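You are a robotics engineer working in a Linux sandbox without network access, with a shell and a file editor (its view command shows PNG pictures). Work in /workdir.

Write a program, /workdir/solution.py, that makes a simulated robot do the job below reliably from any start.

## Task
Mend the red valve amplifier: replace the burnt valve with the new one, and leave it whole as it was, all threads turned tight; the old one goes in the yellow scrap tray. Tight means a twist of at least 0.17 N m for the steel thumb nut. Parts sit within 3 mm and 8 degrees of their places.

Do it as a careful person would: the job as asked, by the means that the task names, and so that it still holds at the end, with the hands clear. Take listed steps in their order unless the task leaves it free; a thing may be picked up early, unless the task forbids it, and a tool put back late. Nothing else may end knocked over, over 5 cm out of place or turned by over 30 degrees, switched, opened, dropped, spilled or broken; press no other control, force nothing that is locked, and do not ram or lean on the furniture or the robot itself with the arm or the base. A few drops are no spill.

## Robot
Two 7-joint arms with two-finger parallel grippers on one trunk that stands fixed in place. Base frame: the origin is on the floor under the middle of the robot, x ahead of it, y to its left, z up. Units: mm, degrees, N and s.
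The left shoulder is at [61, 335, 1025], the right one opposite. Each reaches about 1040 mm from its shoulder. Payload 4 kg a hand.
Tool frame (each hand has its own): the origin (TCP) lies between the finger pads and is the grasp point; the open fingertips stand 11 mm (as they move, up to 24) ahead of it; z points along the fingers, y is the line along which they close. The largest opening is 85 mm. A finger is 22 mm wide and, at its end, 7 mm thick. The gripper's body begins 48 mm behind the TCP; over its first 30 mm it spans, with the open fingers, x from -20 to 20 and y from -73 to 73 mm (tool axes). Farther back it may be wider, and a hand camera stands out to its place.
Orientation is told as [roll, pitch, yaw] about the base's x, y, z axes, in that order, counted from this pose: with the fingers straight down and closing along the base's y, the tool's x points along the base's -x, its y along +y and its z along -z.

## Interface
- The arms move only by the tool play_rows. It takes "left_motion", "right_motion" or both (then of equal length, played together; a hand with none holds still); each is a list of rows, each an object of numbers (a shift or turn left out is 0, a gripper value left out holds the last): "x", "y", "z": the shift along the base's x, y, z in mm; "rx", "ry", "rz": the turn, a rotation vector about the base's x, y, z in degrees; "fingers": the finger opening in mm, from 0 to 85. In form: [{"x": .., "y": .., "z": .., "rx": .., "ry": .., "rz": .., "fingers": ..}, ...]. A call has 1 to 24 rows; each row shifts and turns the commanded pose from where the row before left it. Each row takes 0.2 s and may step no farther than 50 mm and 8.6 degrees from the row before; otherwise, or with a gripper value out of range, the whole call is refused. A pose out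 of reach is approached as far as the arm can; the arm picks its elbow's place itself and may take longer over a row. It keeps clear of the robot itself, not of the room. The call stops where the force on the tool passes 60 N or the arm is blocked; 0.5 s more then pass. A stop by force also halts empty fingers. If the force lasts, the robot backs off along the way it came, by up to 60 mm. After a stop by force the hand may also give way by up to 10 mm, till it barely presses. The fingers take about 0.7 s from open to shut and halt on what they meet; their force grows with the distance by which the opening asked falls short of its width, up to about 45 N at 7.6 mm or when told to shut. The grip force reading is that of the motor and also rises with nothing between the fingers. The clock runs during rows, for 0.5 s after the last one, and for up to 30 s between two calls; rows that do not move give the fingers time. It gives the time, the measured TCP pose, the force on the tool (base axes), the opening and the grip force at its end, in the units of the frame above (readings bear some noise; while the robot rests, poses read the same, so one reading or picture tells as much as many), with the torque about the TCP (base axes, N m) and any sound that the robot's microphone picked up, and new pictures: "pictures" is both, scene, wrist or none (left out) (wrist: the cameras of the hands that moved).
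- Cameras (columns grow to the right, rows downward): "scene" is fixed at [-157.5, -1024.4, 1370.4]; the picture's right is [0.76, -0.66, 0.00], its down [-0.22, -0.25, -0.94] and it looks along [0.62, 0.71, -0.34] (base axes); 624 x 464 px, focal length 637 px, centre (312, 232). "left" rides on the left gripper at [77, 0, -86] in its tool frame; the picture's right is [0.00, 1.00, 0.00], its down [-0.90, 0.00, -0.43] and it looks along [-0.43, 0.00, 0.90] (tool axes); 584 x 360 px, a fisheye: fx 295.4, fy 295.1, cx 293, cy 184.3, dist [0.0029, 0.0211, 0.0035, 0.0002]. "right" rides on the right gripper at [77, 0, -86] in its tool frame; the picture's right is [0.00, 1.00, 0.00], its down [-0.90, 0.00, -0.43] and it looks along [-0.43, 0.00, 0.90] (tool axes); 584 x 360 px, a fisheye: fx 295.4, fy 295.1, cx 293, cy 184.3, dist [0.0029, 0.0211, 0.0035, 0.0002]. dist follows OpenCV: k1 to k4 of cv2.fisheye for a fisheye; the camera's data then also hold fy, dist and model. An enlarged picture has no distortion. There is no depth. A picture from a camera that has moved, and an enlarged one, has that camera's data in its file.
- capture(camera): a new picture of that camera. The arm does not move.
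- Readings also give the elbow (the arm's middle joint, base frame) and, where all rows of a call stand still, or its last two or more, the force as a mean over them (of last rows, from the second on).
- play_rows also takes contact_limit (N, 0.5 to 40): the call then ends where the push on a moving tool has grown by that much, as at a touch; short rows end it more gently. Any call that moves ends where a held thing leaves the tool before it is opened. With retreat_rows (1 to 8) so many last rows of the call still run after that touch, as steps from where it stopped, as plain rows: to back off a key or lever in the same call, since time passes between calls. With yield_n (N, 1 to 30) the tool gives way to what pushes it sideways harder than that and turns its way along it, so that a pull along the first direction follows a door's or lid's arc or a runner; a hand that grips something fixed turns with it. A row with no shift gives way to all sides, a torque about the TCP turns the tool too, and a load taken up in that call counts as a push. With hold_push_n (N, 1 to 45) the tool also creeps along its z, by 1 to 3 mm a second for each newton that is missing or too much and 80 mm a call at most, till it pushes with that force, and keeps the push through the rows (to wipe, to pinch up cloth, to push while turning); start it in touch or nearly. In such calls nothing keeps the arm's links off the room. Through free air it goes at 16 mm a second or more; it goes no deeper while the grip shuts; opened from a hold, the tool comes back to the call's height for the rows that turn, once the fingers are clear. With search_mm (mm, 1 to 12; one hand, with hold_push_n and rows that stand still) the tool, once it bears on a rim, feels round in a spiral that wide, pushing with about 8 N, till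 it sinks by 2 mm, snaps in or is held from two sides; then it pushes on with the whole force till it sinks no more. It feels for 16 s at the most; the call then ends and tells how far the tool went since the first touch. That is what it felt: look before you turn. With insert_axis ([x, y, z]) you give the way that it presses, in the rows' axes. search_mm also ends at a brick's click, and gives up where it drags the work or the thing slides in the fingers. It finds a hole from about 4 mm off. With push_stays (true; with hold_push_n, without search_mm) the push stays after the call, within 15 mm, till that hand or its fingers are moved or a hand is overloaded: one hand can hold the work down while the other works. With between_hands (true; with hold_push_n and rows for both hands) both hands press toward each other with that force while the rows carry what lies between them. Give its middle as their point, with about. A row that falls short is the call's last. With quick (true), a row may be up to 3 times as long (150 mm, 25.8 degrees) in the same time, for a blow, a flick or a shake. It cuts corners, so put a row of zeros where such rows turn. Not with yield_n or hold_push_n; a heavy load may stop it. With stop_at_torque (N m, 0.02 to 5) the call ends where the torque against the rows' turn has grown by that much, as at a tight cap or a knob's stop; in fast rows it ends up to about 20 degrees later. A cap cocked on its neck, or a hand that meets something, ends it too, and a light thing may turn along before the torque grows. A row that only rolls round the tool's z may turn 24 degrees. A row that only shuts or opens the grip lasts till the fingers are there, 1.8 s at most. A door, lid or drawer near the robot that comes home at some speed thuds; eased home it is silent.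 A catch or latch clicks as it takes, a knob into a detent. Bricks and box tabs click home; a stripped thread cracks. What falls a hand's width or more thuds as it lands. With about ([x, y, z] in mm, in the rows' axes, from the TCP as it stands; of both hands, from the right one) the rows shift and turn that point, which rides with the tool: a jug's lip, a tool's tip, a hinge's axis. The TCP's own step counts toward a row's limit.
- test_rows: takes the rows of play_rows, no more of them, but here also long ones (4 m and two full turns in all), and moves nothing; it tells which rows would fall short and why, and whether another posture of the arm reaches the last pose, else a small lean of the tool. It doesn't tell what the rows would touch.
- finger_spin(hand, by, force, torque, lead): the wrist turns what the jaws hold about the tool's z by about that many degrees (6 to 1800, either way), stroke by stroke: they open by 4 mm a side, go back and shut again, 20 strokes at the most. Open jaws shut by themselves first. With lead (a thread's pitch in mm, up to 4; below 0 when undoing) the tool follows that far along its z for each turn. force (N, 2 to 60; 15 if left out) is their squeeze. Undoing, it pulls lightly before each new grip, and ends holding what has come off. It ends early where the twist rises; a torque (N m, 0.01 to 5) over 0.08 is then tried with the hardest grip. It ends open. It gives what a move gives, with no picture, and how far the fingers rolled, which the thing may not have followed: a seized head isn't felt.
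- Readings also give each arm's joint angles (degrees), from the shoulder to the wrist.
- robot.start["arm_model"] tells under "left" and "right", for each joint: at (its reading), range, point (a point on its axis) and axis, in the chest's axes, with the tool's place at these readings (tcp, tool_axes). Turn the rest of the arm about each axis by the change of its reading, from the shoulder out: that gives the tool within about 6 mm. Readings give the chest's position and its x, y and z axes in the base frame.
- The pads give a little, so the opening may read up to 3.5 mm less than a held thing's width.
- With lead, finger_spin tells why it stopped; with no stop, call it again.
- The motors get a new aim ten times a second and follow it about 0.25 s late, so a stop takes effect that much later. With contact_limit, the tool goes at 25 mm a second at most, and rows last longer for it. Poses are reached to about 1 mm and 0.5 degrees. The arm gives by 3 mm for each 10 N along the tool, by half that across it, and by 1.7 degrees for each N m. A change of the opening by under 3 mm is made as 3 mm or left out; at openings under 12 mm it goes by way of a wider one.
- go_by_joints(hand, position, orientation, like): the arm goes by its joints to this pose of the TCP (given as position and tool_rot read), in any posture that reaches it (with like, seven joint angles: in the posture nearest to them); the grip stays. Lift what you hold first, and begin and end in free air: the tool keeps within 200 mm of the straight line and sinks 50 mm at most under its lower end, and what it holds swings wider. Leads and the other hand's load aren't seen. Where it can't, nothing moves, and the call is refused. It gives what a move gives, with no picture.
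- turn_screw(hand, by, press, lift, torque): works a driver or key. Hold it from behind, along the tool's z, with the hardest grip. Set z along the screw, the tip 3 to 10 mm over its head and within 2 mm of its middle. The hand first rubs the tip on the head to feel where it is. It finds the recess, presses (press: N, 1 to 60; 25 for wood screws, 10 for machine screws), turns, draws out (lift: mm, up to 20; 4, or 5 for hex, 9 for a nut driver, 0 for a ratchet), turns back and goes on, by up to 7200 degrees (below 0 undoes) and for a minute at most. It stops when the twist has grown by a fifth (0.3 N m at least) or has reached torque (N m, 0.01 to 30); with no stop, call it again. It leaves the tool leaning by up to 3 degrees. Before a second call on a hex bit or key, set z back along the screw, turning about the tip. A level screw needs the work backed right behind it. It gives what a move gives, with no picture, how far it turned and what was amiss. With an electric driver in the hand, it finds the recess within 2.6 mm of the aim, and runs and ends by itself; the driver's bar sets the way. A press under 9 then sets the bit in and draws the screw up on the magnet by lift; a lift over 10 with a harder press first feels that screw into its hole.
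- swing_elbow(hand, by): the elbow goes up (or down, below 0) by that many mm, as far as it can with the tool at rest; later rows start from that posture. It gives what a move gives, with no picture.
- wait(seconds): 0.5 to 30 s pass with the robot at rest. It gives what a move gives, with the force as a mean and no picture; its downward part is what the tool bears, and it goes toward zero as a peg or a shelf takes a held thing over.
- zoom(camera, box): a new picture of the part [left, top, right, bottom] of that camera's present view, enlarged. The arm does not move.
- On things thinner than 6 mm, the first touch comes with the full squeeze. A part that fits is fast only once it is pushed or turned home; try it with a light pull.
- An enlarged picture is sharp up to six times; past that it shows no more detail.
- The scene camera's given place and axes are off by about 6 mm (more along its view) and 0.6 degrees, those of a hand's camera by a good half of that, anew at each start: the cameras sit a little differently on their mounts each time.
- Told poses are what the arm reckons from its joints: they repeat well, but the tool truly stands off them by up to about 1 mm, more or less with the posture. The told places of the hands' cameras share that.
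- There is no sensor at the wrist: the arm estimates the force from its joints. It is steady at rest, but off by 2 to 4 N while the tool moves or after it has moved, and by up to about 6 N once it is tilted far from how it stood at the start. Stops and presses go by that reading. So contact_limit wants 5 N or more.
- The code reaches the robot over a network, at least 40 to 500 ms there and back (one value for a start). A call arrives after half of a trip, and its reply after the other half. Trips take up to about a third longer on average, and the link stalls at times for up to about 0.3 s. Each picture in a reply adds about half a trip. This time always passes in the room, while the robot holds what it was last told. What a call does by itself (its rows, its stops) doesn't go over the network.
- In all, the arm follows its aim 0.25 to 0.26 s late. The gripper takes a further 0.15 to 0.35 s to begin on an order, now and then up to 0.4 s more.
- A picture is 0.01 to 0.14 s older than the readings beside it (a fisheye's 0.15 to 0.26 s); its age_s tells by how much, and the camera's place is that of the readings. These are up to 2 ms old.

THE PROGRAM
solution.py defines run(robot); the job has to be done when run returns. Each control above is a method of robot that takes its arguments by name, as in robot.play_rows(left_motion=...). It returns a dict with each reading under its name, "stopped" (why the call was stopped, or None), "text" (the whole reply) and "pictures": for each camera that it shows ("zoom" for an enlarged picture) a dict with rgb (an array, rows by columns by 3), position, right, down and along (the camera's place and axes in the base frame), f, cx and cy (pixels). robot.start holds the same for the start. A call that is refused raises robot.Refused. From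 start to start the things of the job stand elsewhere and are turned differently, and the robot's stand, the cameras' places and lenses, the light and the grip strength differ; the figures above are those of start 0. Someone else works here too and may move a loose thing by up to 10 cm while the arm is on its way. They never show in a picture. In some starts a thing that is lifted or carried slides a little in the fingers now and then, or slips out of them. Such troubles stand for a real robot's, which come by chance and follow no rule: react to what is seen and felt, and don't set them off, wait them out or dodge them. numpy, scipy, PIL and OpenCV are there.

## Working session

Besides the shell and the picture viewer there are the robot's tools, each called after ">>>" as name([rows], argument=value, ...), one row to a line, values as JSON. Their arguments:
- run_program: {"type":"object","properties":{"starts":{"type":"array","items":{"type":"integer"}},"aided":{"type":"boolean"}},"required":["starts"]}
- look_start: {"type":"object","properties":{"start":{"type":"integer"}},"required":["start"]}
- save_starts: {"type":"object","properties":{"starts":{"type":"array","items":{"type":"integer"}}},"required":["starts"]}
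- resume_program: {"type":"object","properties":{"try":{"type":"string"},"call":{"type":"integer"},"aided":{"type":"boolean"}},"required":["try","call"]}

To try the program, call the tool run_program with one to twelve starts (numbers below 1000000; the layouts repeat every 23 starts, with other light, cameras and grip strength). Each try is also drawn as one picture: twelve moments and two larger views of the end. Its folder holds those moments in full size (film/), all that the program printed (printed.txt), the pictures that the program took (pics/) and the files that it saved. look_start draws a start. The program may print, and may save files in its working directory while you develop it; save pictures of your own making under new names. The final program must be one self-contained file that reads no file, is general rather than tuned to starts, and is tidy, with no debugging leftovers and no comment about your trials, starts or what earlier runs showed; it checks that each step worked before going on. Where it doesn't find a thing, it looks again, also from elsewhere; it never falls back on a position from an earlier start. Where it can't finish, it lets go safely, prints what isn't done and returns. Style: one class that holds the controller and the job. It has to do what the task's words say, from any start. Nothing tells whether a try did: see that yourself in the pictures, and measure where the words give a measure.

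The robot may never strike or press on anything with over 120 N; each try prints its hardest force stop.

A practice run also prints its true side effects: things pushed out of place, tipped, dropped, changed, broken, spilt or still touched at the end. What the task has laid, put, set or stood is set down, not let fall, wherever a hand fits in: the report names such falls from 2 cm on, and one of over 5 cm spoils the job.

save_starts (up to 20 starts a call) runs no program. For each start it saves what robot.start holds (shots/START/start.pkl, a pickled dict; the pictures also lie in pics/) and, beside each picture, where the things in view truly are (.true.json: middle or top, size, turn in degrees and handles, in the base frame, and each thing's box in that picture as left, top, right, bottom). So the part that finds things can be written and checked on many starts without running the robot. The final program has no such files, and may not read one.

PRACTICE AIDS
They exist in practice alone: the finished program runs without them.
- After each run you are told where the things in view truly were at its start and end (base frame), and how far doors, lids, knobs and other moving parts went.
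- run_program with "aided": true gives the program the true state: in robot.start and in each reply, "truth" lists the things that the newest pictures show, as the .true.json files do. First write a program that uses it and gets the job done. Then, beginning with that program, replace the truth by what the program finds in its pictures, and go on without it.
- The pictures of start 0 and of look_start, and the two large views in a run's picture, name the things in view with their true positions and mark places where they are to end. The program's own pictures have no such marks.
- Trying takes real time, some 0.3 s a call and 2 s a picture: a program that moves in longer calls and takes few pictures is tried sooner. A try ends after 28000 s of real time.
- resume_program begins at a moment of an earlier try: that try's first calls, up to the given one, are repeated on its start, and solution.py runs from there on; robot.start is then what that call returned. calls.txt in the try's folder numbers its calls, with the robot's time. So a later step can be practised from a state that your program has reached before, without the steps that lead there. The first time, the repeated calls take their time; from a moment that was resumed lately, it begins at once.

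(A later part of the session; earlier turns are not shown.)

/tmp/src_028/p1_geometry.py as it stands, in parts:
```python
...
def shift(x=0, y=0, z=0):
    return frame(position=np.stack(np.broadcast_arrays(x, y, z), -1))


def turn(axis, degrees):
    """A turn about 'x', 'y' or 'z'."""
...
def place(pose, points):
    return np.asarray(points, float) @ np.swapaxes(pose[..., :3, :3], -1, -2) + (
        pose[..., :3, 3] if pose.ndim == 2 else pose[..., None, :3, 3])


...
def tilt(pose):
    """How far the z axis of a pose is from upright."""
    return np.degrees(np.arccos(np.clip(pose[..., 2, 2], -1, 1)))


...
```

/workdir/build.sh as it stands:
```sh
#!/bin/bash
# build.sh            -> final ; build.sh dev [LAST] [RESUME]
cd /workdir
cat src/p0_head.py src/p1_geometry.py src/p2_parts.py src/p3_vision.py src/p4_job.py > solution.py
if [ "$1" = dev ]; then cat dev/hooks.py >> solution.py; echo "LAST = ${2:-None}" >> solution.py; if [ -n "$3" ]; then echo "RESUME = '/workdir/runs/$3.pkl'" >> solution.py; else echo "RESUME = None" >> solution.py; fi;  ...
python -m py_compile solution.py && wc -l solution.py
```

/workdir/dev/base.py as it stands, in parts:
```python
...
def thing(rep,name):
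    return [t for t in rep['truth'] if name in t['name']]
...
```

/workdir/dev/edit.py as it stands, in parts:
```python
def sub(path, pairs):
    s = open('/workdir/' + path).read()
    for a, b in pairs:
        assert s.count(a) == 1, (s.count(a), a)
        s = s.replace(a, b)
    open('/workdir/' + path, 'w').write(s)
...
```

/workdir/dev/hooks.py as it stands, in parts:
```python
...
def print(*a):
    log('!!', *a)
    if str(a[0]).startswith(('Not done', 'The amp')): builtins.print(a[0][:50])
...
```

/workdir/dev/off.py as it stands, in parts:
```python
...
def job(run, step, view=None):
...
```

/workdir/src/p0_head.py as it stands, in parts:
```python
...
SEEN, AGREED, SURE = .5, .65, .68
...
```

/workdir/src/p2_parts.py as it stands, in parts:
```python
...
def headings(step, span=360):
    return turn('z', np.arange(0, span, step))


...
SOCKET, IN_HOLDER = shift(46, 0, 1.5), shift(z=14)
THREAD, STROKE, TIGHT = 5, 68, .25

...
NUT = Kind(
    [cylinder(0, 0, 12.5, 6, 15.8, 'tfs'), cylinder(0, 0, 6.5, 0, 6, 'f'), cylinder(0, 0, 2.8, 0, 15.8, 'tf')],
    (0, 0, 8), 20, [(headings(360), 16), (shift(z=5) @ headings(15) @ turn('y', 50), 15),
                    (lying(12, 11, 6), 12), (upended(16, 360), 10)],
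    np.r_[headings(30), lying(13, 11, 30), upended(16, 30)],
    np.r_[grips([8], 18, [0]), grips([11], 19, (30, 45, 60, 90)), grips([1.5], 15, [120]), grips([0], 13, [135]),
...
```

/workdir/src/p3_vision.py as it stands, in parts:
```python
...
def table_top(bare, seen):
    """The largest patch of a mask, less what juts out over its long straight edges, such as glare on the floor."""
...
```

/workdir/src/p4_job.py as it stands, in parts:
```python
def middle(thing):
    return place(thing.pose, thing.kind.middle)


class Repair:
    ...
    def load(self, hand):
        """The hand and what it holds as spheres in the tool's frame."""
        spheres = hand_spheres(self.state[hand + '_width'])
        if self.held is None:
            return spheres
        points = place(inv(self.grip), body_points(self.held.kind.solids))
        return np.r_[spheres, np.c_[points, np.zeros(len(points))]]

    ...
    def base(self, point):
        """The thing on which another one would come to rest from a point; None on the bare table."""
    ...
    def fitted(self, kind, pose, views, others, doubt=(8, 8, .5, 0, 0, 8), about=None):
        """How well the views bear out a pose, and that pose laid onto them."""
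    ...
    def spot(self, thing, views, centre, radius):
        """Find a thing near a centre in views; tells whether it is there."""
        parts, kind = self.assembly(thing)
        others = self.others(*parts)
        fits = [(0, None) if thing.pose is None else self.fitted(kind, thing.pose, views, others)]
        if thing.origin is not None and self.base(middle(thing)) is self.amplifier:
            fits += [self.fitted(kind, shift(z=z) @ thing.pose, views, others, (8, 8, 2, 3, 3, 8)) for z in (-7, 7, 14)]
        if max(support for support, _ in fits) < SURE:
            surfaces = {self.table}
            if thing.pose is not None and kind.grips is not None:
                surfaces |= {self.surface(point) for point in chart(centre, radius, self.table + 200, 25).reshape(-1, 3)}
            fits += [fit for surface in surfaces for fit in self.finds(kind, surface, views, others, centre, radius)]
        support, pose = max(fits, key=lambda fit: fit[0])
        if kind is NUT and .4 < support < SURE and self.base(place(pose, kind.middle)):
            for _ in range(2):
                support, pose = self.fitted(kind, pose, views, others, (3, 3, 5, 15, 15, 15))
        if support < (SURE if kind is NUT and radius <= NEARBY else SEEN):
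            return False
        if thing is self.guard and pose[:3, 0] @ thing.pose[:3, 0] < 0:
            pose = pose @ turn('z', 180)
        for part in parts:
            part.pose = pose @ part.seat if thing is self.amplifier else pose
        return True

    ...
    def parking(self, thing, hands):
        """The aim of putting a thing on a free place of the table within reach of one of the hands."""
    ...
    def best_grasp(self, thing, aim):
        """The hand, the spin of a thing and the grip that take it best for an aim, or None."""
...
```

View /tmp/m.png

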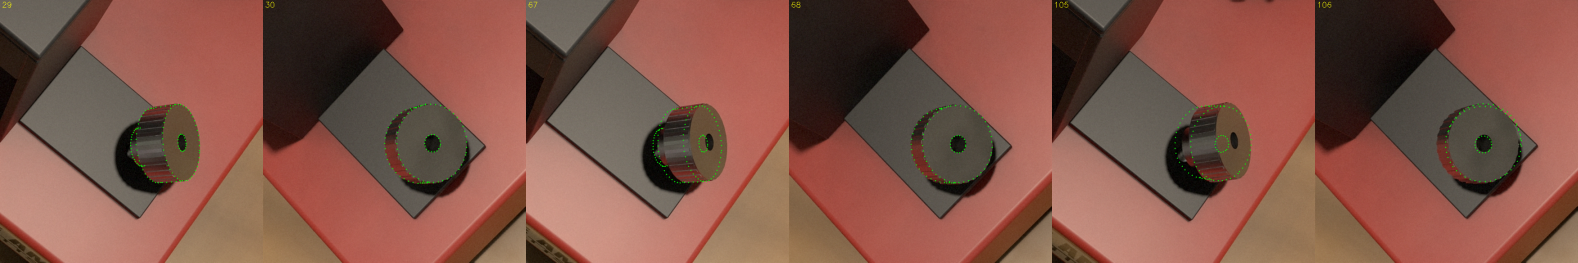

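```bash
cd /workdir && cat > /tmp/e.py <<'EOF'
exec(open('/workdir/dev/edit.py').read())
sub('src/p4_job.py', [
("""        if kind is NUT and .4 < support < SURE and self.base(place(pose, kind.middle)):
            for _ in range(2):
                support, pose = self.fitted(kind, pose, views, others, (3, 3, 5, 15, 15, 15))
""", ""),
("""(8, 8, 2, 3, 3, 8)) for z in (-7, 7, 14)]
""", """(8, 8, 2, 3, 3, 8)) for z in (-7, 7, 14)]
            if kind is NUT:
                hooked = self.amplifier.pose @ thing.seat @ ON_STUD
                fits += [self.fitted(kind, pose, views, others, (4, 4, 4, 10, 10, 10)) for pose in hooked]
"""),
])
sub('src/p2_parts.py', [("THREAD, STROKE, TIGHT =", "ON_STUD = np.concatenate([shift(z=z) @ headings(20) @ turn('y', 35) for z in (4, 7, 10)])\nTHREAD, STROKE, TIGHT =")])
EOF
python /tmp/e.py; python dev/nb2.py | head -16; python - <<'EOF'
exec(open('/workdir/dev/off.py').read())
R='034_start164'; vs=[load(R,29),load(R,30)]; j=job(R,1,vs[0]); j.hand='right'; nut=j.nuts[0]; nut.origin=nut.pose
j.spot(nut,vs,middle(nut),25); j.attempt=0
aim=j.parking(nut,j.hands); r=j.best_grasp(nut,aim); print(r and (r[0],180-tilt(r[2]),180-tilt(nut.pose@r[1]@r[2])))
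EOF
```

```text
034_start164 29 25 True [0.93 0.93] truth off centre 5 err 0.7 41 40 cpu 2.9 58
034_start164 67 25 True [0.92 0.92] truth off centre 5 err 0.6 40 40 cpu 2.8 58
034_start164 105 25 True [0.92 0.93] truth off centre 5 err 0.4 40 40 cpu 2.8 58
034_start164 121 130 False [0.29 0.29] truth off centre 240 err False 0 40 cpu 4.5 130
034_start164 123 25 True [0.7] truth off centre 304 err 306.6 90 40 cpu 0.1 1
034_start164 57 25 False [0.32 0.67] truth off centre 304 err False 90 40 cpu 2.5 81
034_start164 75 25 False [0.61 0.61] truth off centre 291 err False 90 40 cpu 8.6 191
034_start164 109 25 False [0.54 0.55] truth off centre 119 err False 90 40 cpu 7.9 226
034_start164 47 25 False [0.44 0.45] truth off centre 61 err False 90 0 cpu 7.1 186
034_start164 85 25 False [0.5 0.5] truth off centre 59 err False 90 0 cpu 8.8 250
034_start186 136 25 False [0.56 0.6 ] truth off centre 64 err False 50 0 cpu 5.3 195
034_start186 186 25 False [0.44 0.48] truth off centre 283 err False 90 0 cpu 7.2 235
034_start186 108 25 False [0.28 0.29] truth off centre 131 err False 90 0 cpu 1.8 114
034_start186 112 25 False [0.55 0.56] truth off centre 415 err False 90 0 cpu 5.7 170
034_start186 96 130 False [0.48 0.49] truth off centre 381 err False 1 0 cpu 9.2 260
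034_start186 184 130 True [0.55 0.57] truth off centre 381 err 283.1 90 0 cpu 8.3 226
('right', np.float64(0.0), np.float64(40.59720999182531))
```

```bash
cd /workdir && ./build.sh dev
python dev/dry.py 034_start186 034_start85 033_start171 2>&1 | tail -5
```

```text
1496 solution.py
   put guard [ 531.95 -368.24  845.22] lean 0 ease 97.0
   take right thumb nut right [ 493.29 -665.98  775.33] lean 0 ease 76.0
   take left thumb nut right [ 598.29 -630.98  775.33] lean 0 ease 83.0
The amplifier is mended.
033_start171 rows 2896 cpu 3.3
```

>>> run_program(starts=[164,186,194,195,196,197,198,199,200,201,202,203], aided=true)

```text
start 164: the program ran to its end; ended at 1459 s after 579 calls; force stops 0; side effects: none; picture: runs/035_start164/film.png
truly, at the start (base frame, mm): red valve amplifier middle [627.0, 31.0, 799.0], turned -105.0 degrees; black valve guard middle [599.0, 38.0, 840.0], turned -105.0 degrees; small valve middle [614.0, 96.0, 828.0], turned -105.0 degrees; small valve middle [604.0, 58.0, 828.0], turned -105.0 degrees; new valve middle [713.0, -328.0, 766.0], turned -173.0 degrees; steel thumb nut middle [631.0, 160.0, 807.0], turned -105.0 degrees; steel thumb nut middle [566.0, -83.0, 807.0], turned -105.0 degrees; burnt valve middle [587.0, -6.0, 837.0], turned -105.0 degrees; yellow scrap tray top [871.0, 199.0, 754.0], turned -85.0 degrees; blue cloth middle [668.0, 310.0, 771.0], its own corners [[555.0, 290.0, 751.0], [659.0, 310.0, 751.0], [793.0, 383.0, 752.0], [630.0, 268.0, 754.0]], 18% lying open; wooden valve holder middle [622.0, -283.0, 762.0], turned -85.0 degrees
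truly, at the end (base frame, mm): red valve amplifier middle [627.0, 31.0, 799.0], turned -105.0 degrees; black valve guard middle [600.0, 38.0, 840.0], turned -105.0 degrees; new valve middle [587.0, -6.0, 837.0], turned -8.0 degrees; steel thumb nut middle [632.0, 160.0, 807.0], turned -139.0 degrees; steel thumb nut middle [566.0, -83.0, 807.0], turned -139.0 degrees; burnt valve middle [873.0, 202.0, 770.0], turned 49.0 degrees; yellow scrap tray top [871.0, 199.0, 754.0], turned -85.0 degrees; blue cloth middle [668.0, 310.0, 771.0], its own corners [[555.0, 290.0, 751.0], [659.0, 310.0, 751.0], [793.0, 383.0, 752.0], [630.0, 268.0, 754.0]], 18% lying open; wooden valve holder middle [622.0, -283.0, 762.0], turned -85.0 degrees
The amplifier is mended.

start 186: the program ran to its end; ended at 1567 s after 615 calls; force stops 0; side effects: none; picture: runs/035_start186/film.png
truly, at the start (base frame, mm): red valve amplifier middle [654.0, 31.0, 799.0], turned -87.0 degrees; black valve guard middle [625.0, 30.0, 840.0], turned -87.0 degrees; small valve middle [622.0, 90.0, 828.0], turned -87.0 degrees; small valve middle [624.0, 50.0, 828.0], turned -87.0 degrees; new valve middle [730.0, -263.0, 766.0], turned -10.0 degrees; steel thumb nut middle [619.0, 156.0, 807.0], turned -87.0 degrees; steel thumb nut middle [631.0, -96.0, 807.0], turned -87.0 degrees; burnt valve middle [627.0, -16.0, 837.0], turned -87.0 degrees; yellow scrap tray top [851.0, 248.0, 754.0], turned -91.0 degrees; wooden valve holder middle [646.0, -280.0, 762.0], turned -110.0 degrees; blue cloth middle [668.0, 360.0, 771.0], its own corners [[555.0, 340.0, 751.0], [659.0, 360.0, 751.0], [793.0, 433.0, 752.0], [630.0, 318.0, 754.0]], 18% lying open
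truly, at the end (base frame, mm): red valve amplifier middle [654.0, 31.0, 799.0], turned -87.0 degrees; black valve guard middle [625.0, 30.0, 840.0], turned -87.0 degrees; small valve middle [622.0, 90.0, 828.0], turned -87.0 degrees; small valve middle [624.0, 50.0, 828.0], turned -87.0 degrees; new valve middle [627.0, -16.0, 837.0], turned 41.0 degrees; steel thumb nut middle [618.0, 156.0, 807.0], turned -117.0 degrees; steel thumb nut middle [631.0, -96.0, 807.0], turned 4.0 degrees; burnt valve middle [849.0, 245.0, 770.0], turned 42.0 degrees; yellow scrap tray top [851.0, 248.0, 754.0], turned -91.0 degrees; blue cloth middle [668.0, 360.0, 771.0], its own corners [[555.0, 340.0, 751.0], [659.0, 360.0, 751.0], [793.0, 433.0, 752.0], [630.0, 318.0, 754.0]], 18% lying open; wooden valve holder middle [646.0, -280.0, 762.0], turned -110.0 degrees
The amplifier is mended.

start 194: the program ran to its end; ended at 1350 s after 590 calls; force stops 0; side effects: none; picture: runs/035_start194/film.png
truly, at the start (base frame, mm): red valve amplifier middle [551.0, -392.0, 799.0], turned -143.0 degrees; black valve guard middle [533.0, -369.0, 840.0], turned -143.0 degrees; small valve middle [580.0, -332.0, 828.0], turned -143.0 degrees; small valve middle [548.0, -357.0, 828.0], turned -143.0 degrees; new valve middle [374.0, -622.0, 765.0], turned -25.0 degrees; steel thumb nut middle [633.0, -292.0, 807.0], turned -143.0 degrees; steel thumb nut middle [433.0, -445.0, 807.0], turned -143.0 degrees; burnt valve middle [496.0, -397.0, 837.0], turned -143.0 degrees; yellow scrap tray top [900.0, -427.0, 754.0], turned -146.0 degrees; wooden valve holder middle [324.0, -609.0, 762.0], turned -117.0 degrees
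truly, at the end (base frame, mm): red valve amplifier middle [550.0, -392.0, 799.0], turned -143.0 degrees; black valve guard middle [534.0, -368.0, 840.0], turned -143.0 degrees; small valve middle [580.0, -332.0, 828.0], turned -143.0 degrees; small valve middle [548.0, -357.0, 828.0], turned -143.0 degrees; new valve middle [496.0, -397.0, 837.0], turned 97.0 degrees; steel thumb nut middle [633.0, -292.0, 807.0], turned -175.0 degrees; steel thumb nut middle [432.0, -445.0, 807.0], turned -175.0 degrees; burnt valve middle [903.0, -424.0, 770.0], turned -119.0 degrees; yellow scrap tray top [900.0, -427.0, 754.0], turned -146.0 degrees; wooden valve holder middle [298.0, -595.0, 762.0], turned -117.0 degrees; blue cloth middle [798.0, -217.0, 771.0], its own corners [[704.0, -151.0, 751.0], [791.0, -211.0, 751.0], [938.0, -255.0, 752.0], [741.0, -220.0, 754.0]], 18% lying open; yellow scrap tray middle [900.0, -427.0, 765.0], turned -146.0 degrees
The amplifier is mended.

start 195: the program ran to its end; ended at 1583 s after 651 calls; force stops 0; side effects: none; picture: runs/035_start195/film.png
truly, at the start (base frame, mm): red valve amplifier middle [613.0, 23.0, 799.0], turned -106.0 degrees; black valve guard middle [585.0, 31.0, 840.0], turned -106.0 degrees; small valve middle [601.0, 89.0, 828.0], turned -106.0 degrees; small valve middle [590.0, 50.0, 828.0], turned -106.0 degrees; new valve middle [645.0, -327.0, 765.0], turned -96.0 degrees; steel thumb nut middle [619.0, 152.0, 807.0], turned -106.0 degrees; steel thumb nut middle [551.0, -90.0, 807.0], turned -106.0 degrees; burnt valve middle [573.0, -13.0, 837.0], turned -106.0 degrees; yellow scrap tray top [873.0, 196.0, 754.0], turned -81.0 degrees; blue cloth middle [668.0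, 310.0, 771.0], its own corners [[555.0, 290.0, 751.0], [659.0, 310.0, 751.0], [793.0, 383.0, 752.0], [630.0, 268.0, 754.0]], 18% lying open
truly, at the end (base frame, mm): red valve amplifier middle [613.0, 23.0, 799.0], turned -106.0 degrees; black valve guard middle [584.0, 32.0, 840.0], turned -105.0 degrees; new valve middle [573.0, -13.0, 837.0], turned 150.0 degrees; steel thumb nut middle [619.0, 152.0, 807.0], turned -140.0 degrees; steel thumb nut middle [551.0, -90.0, 807.0], turned -140.0 degrees; burnt valve middle [877.0, 199.0, 770.0], turned 46.0 degrees; yellow scrap tray top [873.0, 196.0, 754.0], turned -81.0 degrees; blue cloth middle [668.0, 310.0, 771.0], its own corners [[555.0, 290.0, 751.0], [659.0, 310.0, 751.0], [793.0, 383.0, 752.0], [630.0, 268.0, 754.0]], 18% lying open; wooden valve holder middle [650.0, -243.0, 762.0], turned -74.0 degrees
The amplifier is mended.

start 196: the program ran to its end; ended at 1451 s after 559 calls; force stops 0; side effects: none; picture: runs/035_start196/film.png
truly, at the start (base frame, mm): red valve amplifier middle [653.0, -7.0, 799.0], turned -86.0 degrees; black valve guard middle [624.0, -9.0, 840.0], turned -86.0 degrees; small valve middle [620.0, 51.0, 828.0], turned -86.0 degrees; small valve middle [623.0, 11.0, 828.0], turned -86.0 degrees; new valve middle [611.0, -230.0, 766.0], turned 141.0 degrees; steel thumb nut middle [615.0, 117.0, 807.0], turned -86.0 degrees; steel thumb nut middle [633.0, -135.0, 807.0], turned -86.0 degrees; burnt valve middle [627.0, -55.0, 837.0], turned -86.0 degrees; yellow scrap tray top [884.0, 159.0, 754.0], turned -77.0 degrees; wooden valve holder middle [691.0, -288.0, 762.0], turned -86.0 degrees; blue cloth middle [668.0, 310.0, 771.0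], its own corners [[555.0, 290.0, 751.0], [659.0, 310.0, 751.0], [793.0, 383.0, 752.0], [630.0, 268.0, 754.0]], 18% lying open
truly, at the end (base frame, mm): red valve amplifier middle [653.0, -7.0, 799.0], turned -86.0 degrees; black valve guard middle [625.0, -8.0, 840.0], turned -86.0 degrees; small valve middle [620.0, 51.0, 828.0], turned -86.0 degrees; small valve middle [622.0, 11.0, 828.0], turned -86.0 degrees; new valve middle [627.0, -55.0, 837.0], turned 112.0 degrees; steel thumb nut middle [615.0, 117.0, 807.0], turned -116.0 degrees; steel thumb nut middle [633.0, -135.0, 807.0], turned -116.0 degrees; burnt valve middle [884.0, 158.0, 770.0], turned 57.0 degrees; yellow scrap tray top [885.0, 159.0, 754.0], turned -77.0 degrees; blue cloth middle [668.0, 310.0, 771.0], its own corners [[555.0, 290.0, 751.0], [659.0, 310.0, 751.0], [793.0, 383.0, 752.0], [630.0, 268.0, 754.0]], 18% lying open; wooden valve holder middle [691.0, -288.0, 762.0], turned -86.0 degrees
The amplifier is mended.

start 197: the program ran to its end; ended at 1473 s after 610 calls; force stops 0; side effects: none; picture: runs/035_start197/film.png
truly, at the start (base frame, mm): red valve amplifier middle [608.0, 22.0, 799.0], turned -87.0 degrees; black valve guard middle [579.0, 20.0, 840.0], turned -87.0 degrees; small valve middle [576.0, 80.0, 828.0], turned -87.0 degrees; small valve middle [578.0, 40.0, 828.0], turned -87.0 degrees; new valve middle [671.0, -401.0, 766.0], turned -123.0 degrees; steel thumb nut middle [573.0, 146.0, 807.0], turned -87.0 degrees; steel thumb nut middle [585.0, -105.0, 807.0], turned -87.0 degrees; burnt valve middle [581.0, -25.0, 837.0], turned -87.0 degrees; yellow scrap tray top [879.0, 157.0, 754.0], turned -114.0 degrees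; blue cloth middle [668.0, 260.0, 771.0], its own corners [[555.0, 240.0, 751.0], [659.0, 260.0, 751.0], [793.0, 333.0, 752.0], [630.0, 218.0, 754.0]], 18% lying open; wooden valve holder middle [621.0, -373.0, 762.0], turned -84.0 degrees
truly, at the end (base frame, mm): red valve amplifier middle [608.0, 22.0, 799.0], turned -87.0 degrees; black valve guard middle [579.0, 21.0, 840.0], turned -87.0 degrees; small valve middle [576.0, 80.0, 828.0], turned -87.0 degrees; small valve middle [578.0, 41.0, 828.0], turned -87.0 degrees; new valve middle [581.0, -25.0, 837.0], turned 167.0 degrees; steel thumb nut middle [573.0, 146.0, 807.0], turned -124.0 degrees; steel thumb nut middle [585.0, -105.0, 807.0], turned -123.0 degrees; burnt valve middle [883.0, 160.0, 770.0], turned 54.0 degrees; yellow scrap tray top [879.0, 157.0, 754.0], turned -114.0 degrees; wooden valve holder middle [595.0, -358.0, 762.0], turned -84.0 degrees; blue cloth middle [668.0, 260.0, 771.0], its own corners [[555.0, 240.0, 751.0], [659.0, 260.0, 751.0], [793.0, 333.0, 752.0], [630.0, 218.0, 754.0]], 18% lying open
The amplifier is mended.

start 198: the program ran to its end; ended at 1418 s after 587 calls; force stops 0; side effects: none; picture: runs/035_start198/film.png
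truly, at the start (base frame, mm): red valve amplifier middle [638.0, -21.0, 799.0], turned -82.0 degrees; black valve guard middle [609.0, -25.0, 840.0], turned -82.0 degrees; small valve middle [600.0, 34.0, 828.0], turned -82.0 degrees; small valve middle [606.0, -6.0, 828.0], turned -82.0 degrees; new valve middle [682.0, -286.0, 803.0], turned -122.0 degrees; steel thumb nut middle [590.0, 99.0, 807.0], turned -82.0 degrees; steel thumb nut middle [627.0, -150.0, 807.0], turned -82.0 degrees; burnt valve middle [615.0, -71.0, 837.0], turned -82.0 degrees; yellow scrap tray top [883.0, 192.0, 754.0], turned -83.0 degrees; blue cloth middle [668.0, 310.0, 771.0], its own corners [[555.0, 290.0, 751.0], [659.0, 310.0, 751.0], [793.0, 383.0, 752.0], [630.0, 268.0, 754.0]], 18% lying open
truly, at the end (base frame, mm): red valve amplifier middle [638.0, -21.0, 799.0], turned -82.0 degrees; black valve guard middle [608.0, -24.0, 840.0], turned -82.0 degrees; new valve middle [615.0, -71.0, 837.0], turned -101.0 degrees; steel thumb nut middle [590.0, 99.0, 807.0], turned -116.0 degrees; steel thumb nut middle [627.0, -150.0, 807.0], turned -116.0 degrees; burnt valve middle [882.0, 191.0, 770.0], turned 50.0 degrees; yellow scrap tray top [883.0, 192.0, 754.0], turned -83.0 degrees; blue cloth middle [668.0, 310.0, 771.0], its own corners [[555.0, 290.0, 751.0], [659.0, 310.0, 751.0], [793.0, 383.0, 752.0], [630.0, 268.0, 754.0]], 18% lying open; wooden valve holder middle [682.0, -286.0, 762.0], turned -122.0 degrees
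The amplifier is mended.

start 199: the program ran to its end; ended at 1619 s after 613 calls; force stops 0; side effects: none; picture: runs/035_start199/film.png
truly, at the start (base frame, mm): red valve amplifier middle [581.0, 72.0, 799.0], turned -82.0 degrees; black valve guard middle [552.0, 68.0, 840.0], turned -82.0 degrees; small valve middle [544.0, 127.0, 828.0], turned -82.0 degrees; small valve middle [549.0, 88.0, 828.0], turned -82.0 degrees; new valve middle [671.0, -272.0, 766.0], turned -99.0 degrees; steel thumb nut middle [534.0, 193.0, 807.0], turned -82.0 degrees; steel thumb nut middle [570.0, -57.0, 807.0], turned -82.0 degrees; burnt valve middle [559.0, 22.0, 837.0], turned -82.0 degrees; yellow scrap tray top [831.0, 186.0, 754.0], turned -77.0 degrees; wooden valve holder middle [623.0, -259.0, 762.0], turned -85.0 degrees
truly, at the end (base frame, mm): red valve amplifier middle [581.0, 72.0, 799.0], turned -82.0 degrees; black valve guard middle [553.0, 68.0, 840.0], turned -82.0 degrees; small valve middle [543.0, 127.0, 828.0], turned -82.0 degrees; small valve middle [549.0, 88.0, 828.0], turned -82.0 degrees; new valve middle [559.0, 22.0, 837.0], turned 158.0 degrees; steel thumb nut middle [534.0, 192.0, 807.0], turned -125.0 degrees; steel thumb nut middle [570.0, -57.0, 807.0], turned -111.0 degrees; burnt valve middle [830.0, 184.0, 770.0], turned 61.0 degrees; yellow scrap tray top [831.0, 186.0, 754.0], turned -77.0 degrees; blue cloth middle [668.0, 310.0, 771.0], its own corners [[555.0, 290.0, 751.0], [659.0, 310.0, 751.0], [793.0, 383.0, 752.0], [630.0, 268.0, 754.0]], 18% lying open; wooden valve holder middle [594.0, -258.0, 762.0], turned -86.0 degrees
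The amplifier is mended.

start 200: the program ran to its end; ended at 2056 s after 819 calls; force stops 0; side effects: none; picture: runs/035_start200/film.png
truly, at the start (base frame, mm): red valve amplifier middle [698.0, -111.0, 799.0], turned -103.0 degrees; black valve guard middle [669.0, -104.0, 840.0], turned -103.0 degrees; small valve middle [683.0, -46.0, 828.0], turned -103.0 degrees; small valve middle [674.0, -85.0, 828.0], turned -103.0 degrees; new valve middle [577.0, -404.0, 766.0], turned -162.0 degrees; steel thumb nut middle [697.0, 19.0, 807.0], turned -103.0 degrees; steel thumb nut middle [641.0, -227.0, 807.0], turned -103.0 degrees; burnt valve middle [659.0, -149.0, 837.0], turned -103.0 degrees; yellow scrap tray top [854.0, 168.0, 754.0], turned -101.0 degrees; wooden valve holder middle [655.0, -361.0, 762.0], turned -103.0 degrees; blue cloth middle [668.0, 260.0, 771.0], its own corners [[555.0, 240.0, 751.0], [659.0, 260.0, 751.0], [793.0, 333.0, 752.0], [630.0, 218.0, 754.0]], 18% lying open
truly, at the end (base frame, mm): red valve amplifier middle [698.0, -111.0, 799.0], turned -103.0 degrees; black valve guard middle [669.0, -103.0, 840.0], turned -103.0 degrees; new valve middle [659.0, -149.0, 837.0], turned 24.0 degrees; steel thumb nut middle [697.0, 19.0, 807.0], turned -94.0 degrees; steel thumb nut middle [641.0, -227.0, 807.0], turned 128.0 degrees; burnt valve middle [855.0, 172.0, 770.0], turned 122.0 degrees; yellow scrap tray top [854.0, 168.0, 754.0], turned -101.0 degrees; wooden valve holder middle [655.0, -361.0, 762.0], turned -103.0 degrees; blue cloth middle [668.0, 260.0, 771.0], its own corners [[555.0, 240.0, 751.0], [659.0, 260.0, 751.0], [793.0, 333.0, 752.0], [630.0, 218.0, 754.0]], 18% lying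 open
The amplifier is mended.

start 201: the program ran to its end; ended at 1526 s after 610 calls; force stops 0; side effects: none; picture: runs/035_start201/film.png
truly, at the start (base frame, mm): red valve amplifier middle [650.0, -113.0, 799.0], turned -79.0 degrees; black valve guard middle [621.0, -119.0, 840.0], turned -79.0 degrees; small valve middle [610.0, -60.0, 828.0], turned -79.0 degrees; small valve middle [617.0, -99.0, 828.0], turned -79.0 degrees; new valve middle [671.0, -358.0, 766.0], turned -103.0 degrees; steel thumb nut middle [597.0, 5.0, 807.0], turned -79.0 degrees; steel thumb nut middle [645.0, -242.0, 807.0], turned -79.0 degrees; burnt valve middle [630.0, -164.0, 837.0], turned -79.0 degrees; yellow scrap tray top [871.0, 195.0, 754.0], turned -68.0 degrees; blue cloth middle [668.0, 260.0, 771.0], its own corners [[555.0, 240.0, 751.0], [659.0, 260.0, 751.0], [793.0, 333.0, 752.0], [630.0, 218.0, 754.0]], 18% lying open
truly, at the end (base frame, mm): red valve amplifier middle [650.0, -113.0, 799.0], turned -79.0 degrees; black valve guard middle [621.0, -118.0, 840.0], turned -79.0 degrees; small valve middle [609.0, -60.0, 828.0], turned -79.0 degrees; small valve middle [617.0, -99.0, 828.0], turned -79.0 degrees; new valve middle [630.0, -164.0, 837.0], turned 101.0 degrees; steel thumb nut middle [597.0, 5.0, 807.0], turned -112.0 degrees; steel thumb nut middle [645.0, -242.0, 807.0], turned -112.0 degrees; burnt valve middle [869.0, 195.0, 770.0], turned 46.0 degrees; yellow scrap tray top [871.0, 195.0, 754.0], turned -68.0 degrees; wooden valve holder middle [590.0, -348.0, 762.0], turned -81.0 degrees; blue cloth middle [668.0, 260.0, 771.0], its own corners [[555.0, 240.0, 751.0], [659.0, 260.0, 751.0], [793.0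, 333.0, 752.0], [630.0, 218.0, 754.0]], 18% lying open
The amplifier is mended.

start 202: the program ran to its end; ended at 1462 s after 696 calls; force stops 0; side effects: none; picture: runs/035_start202/film.png
truly, at the start (base frame, mm): red valve amplifier middle [482.0, -395.0, 799.0], turned -145.0 degrees; black valve guard middle [465.0, -371.0, 840.0], turned -145.0 degrees; small valve middle [514.0, -337.0, 828.0], turned -145.0 degrees; small valve middle [481.0, -360.0, 828.0], turned -145.0 degrees; new valve middle [302.0, -655.0, 766.0], turned 140.0 degrees; steel thumb nut middle [568.0, -299.0, 807.0], turned -145.0 degrees; steel thumb nut middle [361.0, -443.0, 807.0], turned -145.0 degrees; burnt valve middle [427.0, -398.0, 837.0], turned -145.0 degrees; yellow scrap tray top [780.0, -400.0, 754.0], turned -136.0 degrees; wooden valve holder middle [351.0, -586.0, 762.0], turned -165.0 degrees
truly, at the end (base frame, mm): red valve amplifier middle [482.0, -395.0, 799.0], turned -145.0 degrees; black valve guard middle [465.0, -372.0, 840.0], turned -145.0 degrees; small valve middle [514.0, -337.0, 828.0], turned -145.0 degrees; small valve middle [481.0, -360.0, 828.0], turned -145.0 degrees; new valve middle [427.0, -398.0, 837.0], turned 126.0 degrees; steel thumb nut middle [568.0, -299.0, 807.0], turned -173.0 degrees; steel thumb nut middle [361.0, -443.0, 807.0], turned -171.0 degrees; burnt valve middle [778.0, -404.0, 770.0], turned -144.0 degrees; yellow scrap tray top [780.0, -400.0, 754.0], turned -136.0 degrees; wooden valve holder middle [351.0, -586.0, 762.0], turned -165.0 degrees; yellow scrap tray middle [780.0, -400.0, 765.0], turned -136.0 degrees; blue cloth middle [762.0, -182.0, 771.0], its own corners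 [[669.0, -116.0, 751.0], [756.0, -176.0, 751.0], [902.0, -219.0, 752.0], [706.0, -185.0, 754.0]], 18% lying open
The amplifier is mended.

start 203: the program ran to its end; ended at 1549 s after 589 calls; force stops 0; side effects: none; picture: runs/035_start203/film.png
truly, at the start (base frame, mm): red valve amplifier middle [657.0, 49.0, 799.0], turned -74.0 degrees; black valve guard middle [628.0, 40.0, 840.0], turned -74.0 degrees; small valve middle [612.0, 98.0, 828.0], turned -74.0 degrees; small valve middle [623.0, 60.0, 828.0], turned -74.0 degrees; new valve middle [688.0, -267.0, 766.0], turned -93.0 degrees; steel thumb nut middle [593.0, 161.0, 807.0], turned -74.0 degrees; steel thumb nut middle [663.0, -81.0, 807.0], turned -74.0 degrees; burnt valve middle [641.0, -4.0, 837.0], turned -74.0 degrees; yellow scrap tray top [918.0, 241.0, 754.0], turned -86.0 degrees
truly, at the end (base frame, mm): red valve amplifier middle [657.0, 48.0, 799.0], turned -74.0 degrees; black valve guard middle [629.0, 41.0, 840.0], turned -74.0 degrees; small valve middle [611.0, 98.0, 828.0], turned -74.0 degrees; small valve middle [623.0, 59.0, 828.0], turned -74.0 degrees; new valve middle [641.0, -4.0, 837.0], turned -164.0 degrees; steel thumb nut middle [593.0, 161.0, 807.0], turned -105.0 degrees; steel thumb nut middle [664.0, -81.0, 807.0], turned -77.0 degrees; burnt valve middle [920.0, 242.0, 769.0], turned 82.0 degrees; yellow scrap tray top [918.0, 241.0, 754.0], turned -86.0 degrees; blue cloth middle [718.0, 360.0, 771.0], its own corners [[605.0, 340.0, 751.0], [709.0, 360.0, 751.0], [843.0, 433.0, 752.0], [680.0, 318.0, 754.0]], 18% lying open; wooden valve holder middle [769.0, -275.0, 762.0], turned -80.0 degrees
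The amplifier is mended.
```

```bash
cd /workdir; for k in 164 186 194 195 196 197 198 199 200 201 202 203; do echo "$k: $(grep '^!!' runs/035_start$k/log.txt | tr '\n' ';' | cut -c1-500) | $(grep -h 'tighten' runs/035_start$k/log.txt | tr '\n' ' ' | cut -c1-100) | $(grep -h heard runs/035_start$k/log.txt | awk '{$1="";$NF="";print}' | tr '\n' ' ')"; done; grep -v 'jump\|^     \|stop in' runs/035_start200/log.txt | awk '/== remove_nut/{f=1} f' | cut -c1-170 | grep -n -A14 '^!! the' | head -90
```

```text
164: !! The amplifier is mended.; |   tighten S1 S2 z 830.0   tighten S2 S1 z 830.2  |  pop   snap  
186: !! the right thumb nut seems to have been moved;!! The amplifier is mended.; |   tighten S11 S11 z 828.6   tighten S37 S0 z 829.4  |  pop   snap  
194: !! The amplifier is mended.; |   tighten S0 S1 z 828.1   tighten S1 S1 z 829.1  |  pop   snap  
195: !! the fingers met something on their way down to the guard;!! The amplifier is mended.; |   tighten S2 S2 z 830.4   tighten S2 S1 z 831.0  |  pop   snap  
196: !! The amplifier is mended.; |   tighten S0 S0 z 830.1   tighten S1 S1 z 829.1  |  pop   snap  
197: !! The amplifier is mended.; |   tighten S2 S2 z 829.6   tighten S2 S2 z 830.2  |  pop   snap  
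198: !! The amplifier is mended.; |   tighten S1 S1 z 831.3   tighten S0 S1 z 829.5  |  pop   snap  
199: !! The amplifier is mended.; |   tighten S1 S0 z 829.2   tighten S2 S11 z 829.0  |  pop   snap  
200: !! the left thumb nut slipped out of the fingers;!! the left thumb nut slipped out of the fingers;!! the left thumb nut slipped out of the fingers;!! The amplifier is mended.; |   tighten S2 S2 z 832.1   tighten S2 S2 z 830.0  |  pop   snap  
201: !! The amplifier is mended.; |   tighten S1 S1 z 829.3   tighten S0 S1 z 828.4  |  pop   snap  
202: !! the right hand did not get there: None;!! the right hand did not get there: None;!! the right hand did not get there: None;!! the right hand did not get there: None;!! the right hand did not get there: None;!! the right hand did not get there: None;!! the right hand did not get there: None;!! the right hand did not get there: None;!! the right hand did not get there: None;!! The amplifier is mended.; |   tighten S0 S1 z 829.8   tighten S0 S0 z 829.4  |  pop   snap  
203: !! The amplifier is mended.; |   tighten S11 S2 z 830.2   tighten S0 S0 z 827.8  |  pop   snap  
14:!! the left thumb nut slipped out of the fingers
15-  spot left thumb nut r25 left views [33, 34] True [0.91, 0.9, 0.9, 0.9] at [597.3  97.  762. ] err [-0.7 -0.  -0. ] yaw -19.3/-110.0 tilt 90.0/90 cpu 8.1
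16-== park ['guard'] t 657.6 cpu 24 wall 749
17-  spot amplifier r25 right views [35, 36] True [0.92] at [ 698.2 -111.4  799.7] err [ 0.2 -0.4  0.7] yaw -103.2/-103.0 tilt 0.0/0 cpu 0.1
18-  grasp guard right lean 0 camera below h 54 tool lean 0 cpu 0.1
19-  check amplifier view 37 [0.93] at [ 698.2 -111.4  799.7] err [ 0.2 -0.4  0.7] yaw -103.2/-103.0 tilt 0.0/0
20-  lift guard right strokes 0 width 55.9 force 39.2 joints [  8.  61. -38.  48.  33.  79.  41.] t 701.8
21-  inspect guard view 38 [0.91, 0.94, 0.39, 0.32, 0.24, 0.17, 0.94] change [0. 0. 0. 0. 0. 0.] 
22-  lowered guard 0.5 [ 536.8 -136.   750.2] joints [ -0.  49. -40.  89.  36.  56.  40.] t 727.6
23-  release guard [ 536.8 -135.7  800.7] F [1.6, 0.3, -2.7]
24-== scrap_valve [] t 731.4 cpu 25 wall 802
25-  spot scrap tray r25 left views [39, 40] True [0.85] at [854.3 167.6 766.2] err [ 0.3 -0.4  1.2] yaw 79.1/-101.0 tilt 0.0/0 cpu 0.1
26-  spot amplifier r25 left views [41, 42] True [0.93] at [ 697.1 -110.4  798.9] err [-0.9  0.6 -0.1] yaw -102.8/-103.0 tilt 0.0/0 cpu 0.1
27-  grasp burnt valve left lean 60 camera top h 45 tool lean 60 cpu 0.1
28-  check amplifier view 43 [0.91] at [ 697.1 -110.4  798.9] err [-0.9  0.6 -0.1] yaw -102.8/-103.0 tilt 0.0/0
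--
92:!! the left thumb nut slipped out of the fingers
93-  spot amplifier r25 left views [83, 84] True [0.83] at [ 697.5 -110.2  798.9] err [-0.5  0.8 -0.1] yaw -102.9/-103.0 tilt 0.0/0 cpu 0.2
94-  spot left thumb nut r25 left views [85, 86] True [0.78, 0.78, 0.68, 0.58] at [556.3 120.1 758.1] err [0.3 0.1 0.1] yaw 1.1/28.0 tilt 180.0/180 cpu 8.6
95-  make way for left thumb nut 1
96-  make way for left thumb nut 30 2
97-  grasp left thumb nut right lean 120 camera below h 2 tool lean 60 cpu 0.0
98-  check left thumb nut view 87 [0.71] at [556.3 120.1 758.1] err [0.3 0.1 0.1] yaw 1.1/28.0 tilt 180.0/180
99-  lift left thumb nut right strokes 33 width 23.2 force 40.6 joints [ 91.  88.  67.  60. -10.  57. -94.] t 1432.5
100-  inspect left thumb nut view 88 [0.8, 0.79, 0.78, 0.8] change [0. 0. 0. 0. 0. 0.] 
101-  lowered left thumb nut 1.0 [560.8 144.  763.2] joints [55. 56.  2. 75. 39. 37. 96.] t 1457.3
102-  release left thumb nut [569.4 144.5 764.2] F [-0.8, -1.0, 0.7]
103-  made way True cpu 2.9
104-  made way True cpu 3.8
105-  spot left thumb nut r25 right views [89, 90] True [0.87] at [569.1 145.6 763.8] err [ 0.1 -0.4  1.8] yaw -87.9/-88.0 tilt 90.0/90 cpu 0.1
106-  make way for left thumb nut 1
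--
118:!! the left thumb nut slipped out of the fingers
119-  spot amplifier r25 left views [96, 97] True [0.82] at [ 697.4 -110.2  798.9] err [-0.6  0.8 -0.1] yaw -102.9/-103.0 tilt 0.0/0 cpu 0.2
120-  spot left thumb nut r25 left views [98, 99] False [0.17, 0.16, 0.13, 0.13] at [607.6 145.9 758.4] err [ 46.6 -44.1  -3.6] yaw 60.6/158.0 tilt 0.3/90 cpu 2.8
121-  spot left thumb nut r130 left views [100, 101] True [0.78, 0.78, 0.78, 0.78] at [560.5 189.7 762. ] err [-0.5 -0.3  0. ] yaw 67.5/158.0 tilt 90.0/90 cpu 10.7
122-  spot left thumb nut r25 left views [102, 103] True [0.89] at [560.7 189.8 762. ] err [-0.3 -0.2 -0. ] yaw 67.6/158.0 tilt 90.0/90 cpu 0.1
123-  make way for left thumb nut 1
124-  make way for left thumb nut 30 2
125-  grasp left thumb nut right lean 90 camera top h 11 tool lean 15 cpu 0.0
126-  check left thumb nut view 104 [0.88] at [560.7 189.8 762. ] err [-0.3 -0.2 -0. ] yaw 67.6/158.0 tilt 90.0/90
127-  lift left thumb nut right strokes 33 width 24.4 force 40.0 joints [52. 70. -3. 36. 18. 71.  9.] t 1666.0
128-  inspect left thumb nut view 105 [0.91, 0.91, 0.78, 0.91] change [0. 0. 0. 0. 0. 0.] 
129-  lowered left thumb nut -3.7 [ 641.8 -510.   763.2] joints [ -7.  57.  24.  68. -23.  58. -57.] t 1693.1
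130-  release left thumb nut [ 643.4 -518.   759.4] F [1.8, 0.2, 7.7]
131-  made way True cpu 2.7
132-  made way True cpu 3.6
```

```bash
cd /workdir && tail -32 runs/035_start202/log.txt | cut -c1-200; tail -30 runs/035_start202/calls.txt | cut -c1-220
```

```text
    stop in row 8 (right hand): touch [ 361.4 -443.7  828.5] [-2.2, -0.1, -0.2] 975.5
    stop in row 3 (right hand): touch [ 361.3 -443.7  828.5] [-2.3, -0.5, 0.7] 976.6
  lowered right thumb nut -0.7 [ 361.3 -444.1  803.4] joints [-68.  48. -73. 126.  60.  56.  -6.] t 976.6
  catches True [ 360.9 -443.8  802.7] [-4.4, -2.2, 0.2]
  centre right [-0.1  0.3  0. ] total [-0.5 -0.2  0. ] F [-1.4, 2.0, -0.8] at [ 361.3 -443.8  829.4]
  tighten S0 S1 z 829.8
  tight at [ 361.3 -444.1  806.4] err [ 0.3 -1.1 -0.6] yaw -144.9/-171.0 tilt 0.0/0
== fit_nut ['left thumb nut'] t 1177.6 cpu 24 wall 1254
  spot amplifier r25 right views [73, 74] True [0.89] at [ 482.4 -395.1  798.2] err [ 0.4 -0.1 -0.8] yaw -144.9/-145.0 tilt 0.0/0 cpu 0.2
  spot left thumb nut r25 right views [75, 76] True [0.93] at [ 670.4 -529.4  758.7] err [-0.6 -0.4  0.7] yaw -119.5/-96.0 tilt 0.1/0 cpu 0.1
  grasp left thumb nut right lean 0 camera below h 10 tool lean 0 cpu 0.0
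  check left thumb nut view 77 [0.85] at [ 670.4 -529.4  758.7] err [-0.6 -0.4  0.7] yaw -119.5/-96.0 tilt 0.1/0
  lift left thumb nut right strokes 33 width 23.1 force 32.3 joints [-34.  66. -41.  58.  40.  68.  57.] t 1211.6
  inspect left thumb nut view 78 [0.92, 0.91, 0.92, 0.92] change [0. 0. 0. 0. 0. 0.] 
     was at [ 568.6 -298.6  861.4] err [-0.4 -0.6  0.4] yaw -144.5/-121.0 tilt 0.2/0 
     now at [ 568.6 -298.6  861.4] err [-0.4 -0.6  0.4] yaw -144.5/-121.0 tilt 0.2/0
  check amplifier view 79 [0.79] at [ 482.4 -395.1  798.2] err [ 0.4 -0.1 -0.8] yaw -144.9/-145.0 tilt 0.0/0
    stop in row 6 (right hand): touch [ 569.3 -298.7  836.1] [-1.1, -0.6, 0.2] 1225.2
    stop in row 3 (right hand): touch [ 570.9 -297.9  838.1] [-0.1, 0.6, 1.0] 1226.4
  lowered left thumb nut 9.0 [ 568.8 -298.9  803.2] joints [-18.  46. -37.  89.  32.  55.   6.] t 1226.4
  catches False [ 570.7 -297.7  810.9] [-0.7, -0.2, -1.1]
    stop in row 6 (right hand): touch [ 568.7 -297.8  836.5] [-1.4, -0.5, 0.3] 1238.5
    stop in row 4 (right hand): touch [ 568.4 -298.8  830.4] [-1.8, 0.4, -0.1] 1240.0
    stop in row 3 (right hand): touch [ 568.4 -298.8  830.4] [-1.5, 0.2, 0.2] 1241.2
  felt [-0.1 -0.3 -0.7  0.2 -0.3  1.2] F [-3.0, -0.1, 8.2] dt 17
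  catches True [ 569.  -299.2  802. ] [0.1, 2.1, 4.3]
  centre right [-0.8 -0.3  0. ] total [-1.3 -0.5  0. ] F [-1.0, -1.6, 0.1] at [ 567.8 -299.4  829.5]
  tighten S0 S0 z 829.4
  tight at [ 568.8 -298.9  806.2] err [ 0.8  0.1 -0.8] yaw -144.9/-173.0 tilt 0.0/0
== finish [] t 1458.7 cpu 25 wall 1556
!! The amplifier is mended.
end 1462.0 wall 1558
644 1287.3 s play_rows
645 1288.3 s play_rows
646 1289.7 s play_rows
647 1299.5 s play_rows
648 1309.7 s play_rows
649 1320.2 s play_rows
650 1331.0 s play_rows
651 1341.2 s play_rows
652 1351.5 s play_rows
653 1361.8 s play_rows
654 1372.1 s play_rows
655 1381.8 s play_rows
656 1392.2 s play_rows
657 1402.5 s play_rows
658 1410.2 s play_rows
659 1412.3 s play_rows
660 1415.1 s play_rows
661 1416.1 s play_rows
662 1428.3 s finger_spin
663 1431.0 s play_rows
664 1432.0 s play_rows
665 1439.1 s play_rows
666 1440.5 s play_rows
667 1443.3 s play_rows
668 1454.4 s finger_spin
669 1457.2 s play_rows
670 1457.3 s zoom
671 1458.7 s play_rows
672 1458.8 s test_rows
673 1462.0 s play_rows
```

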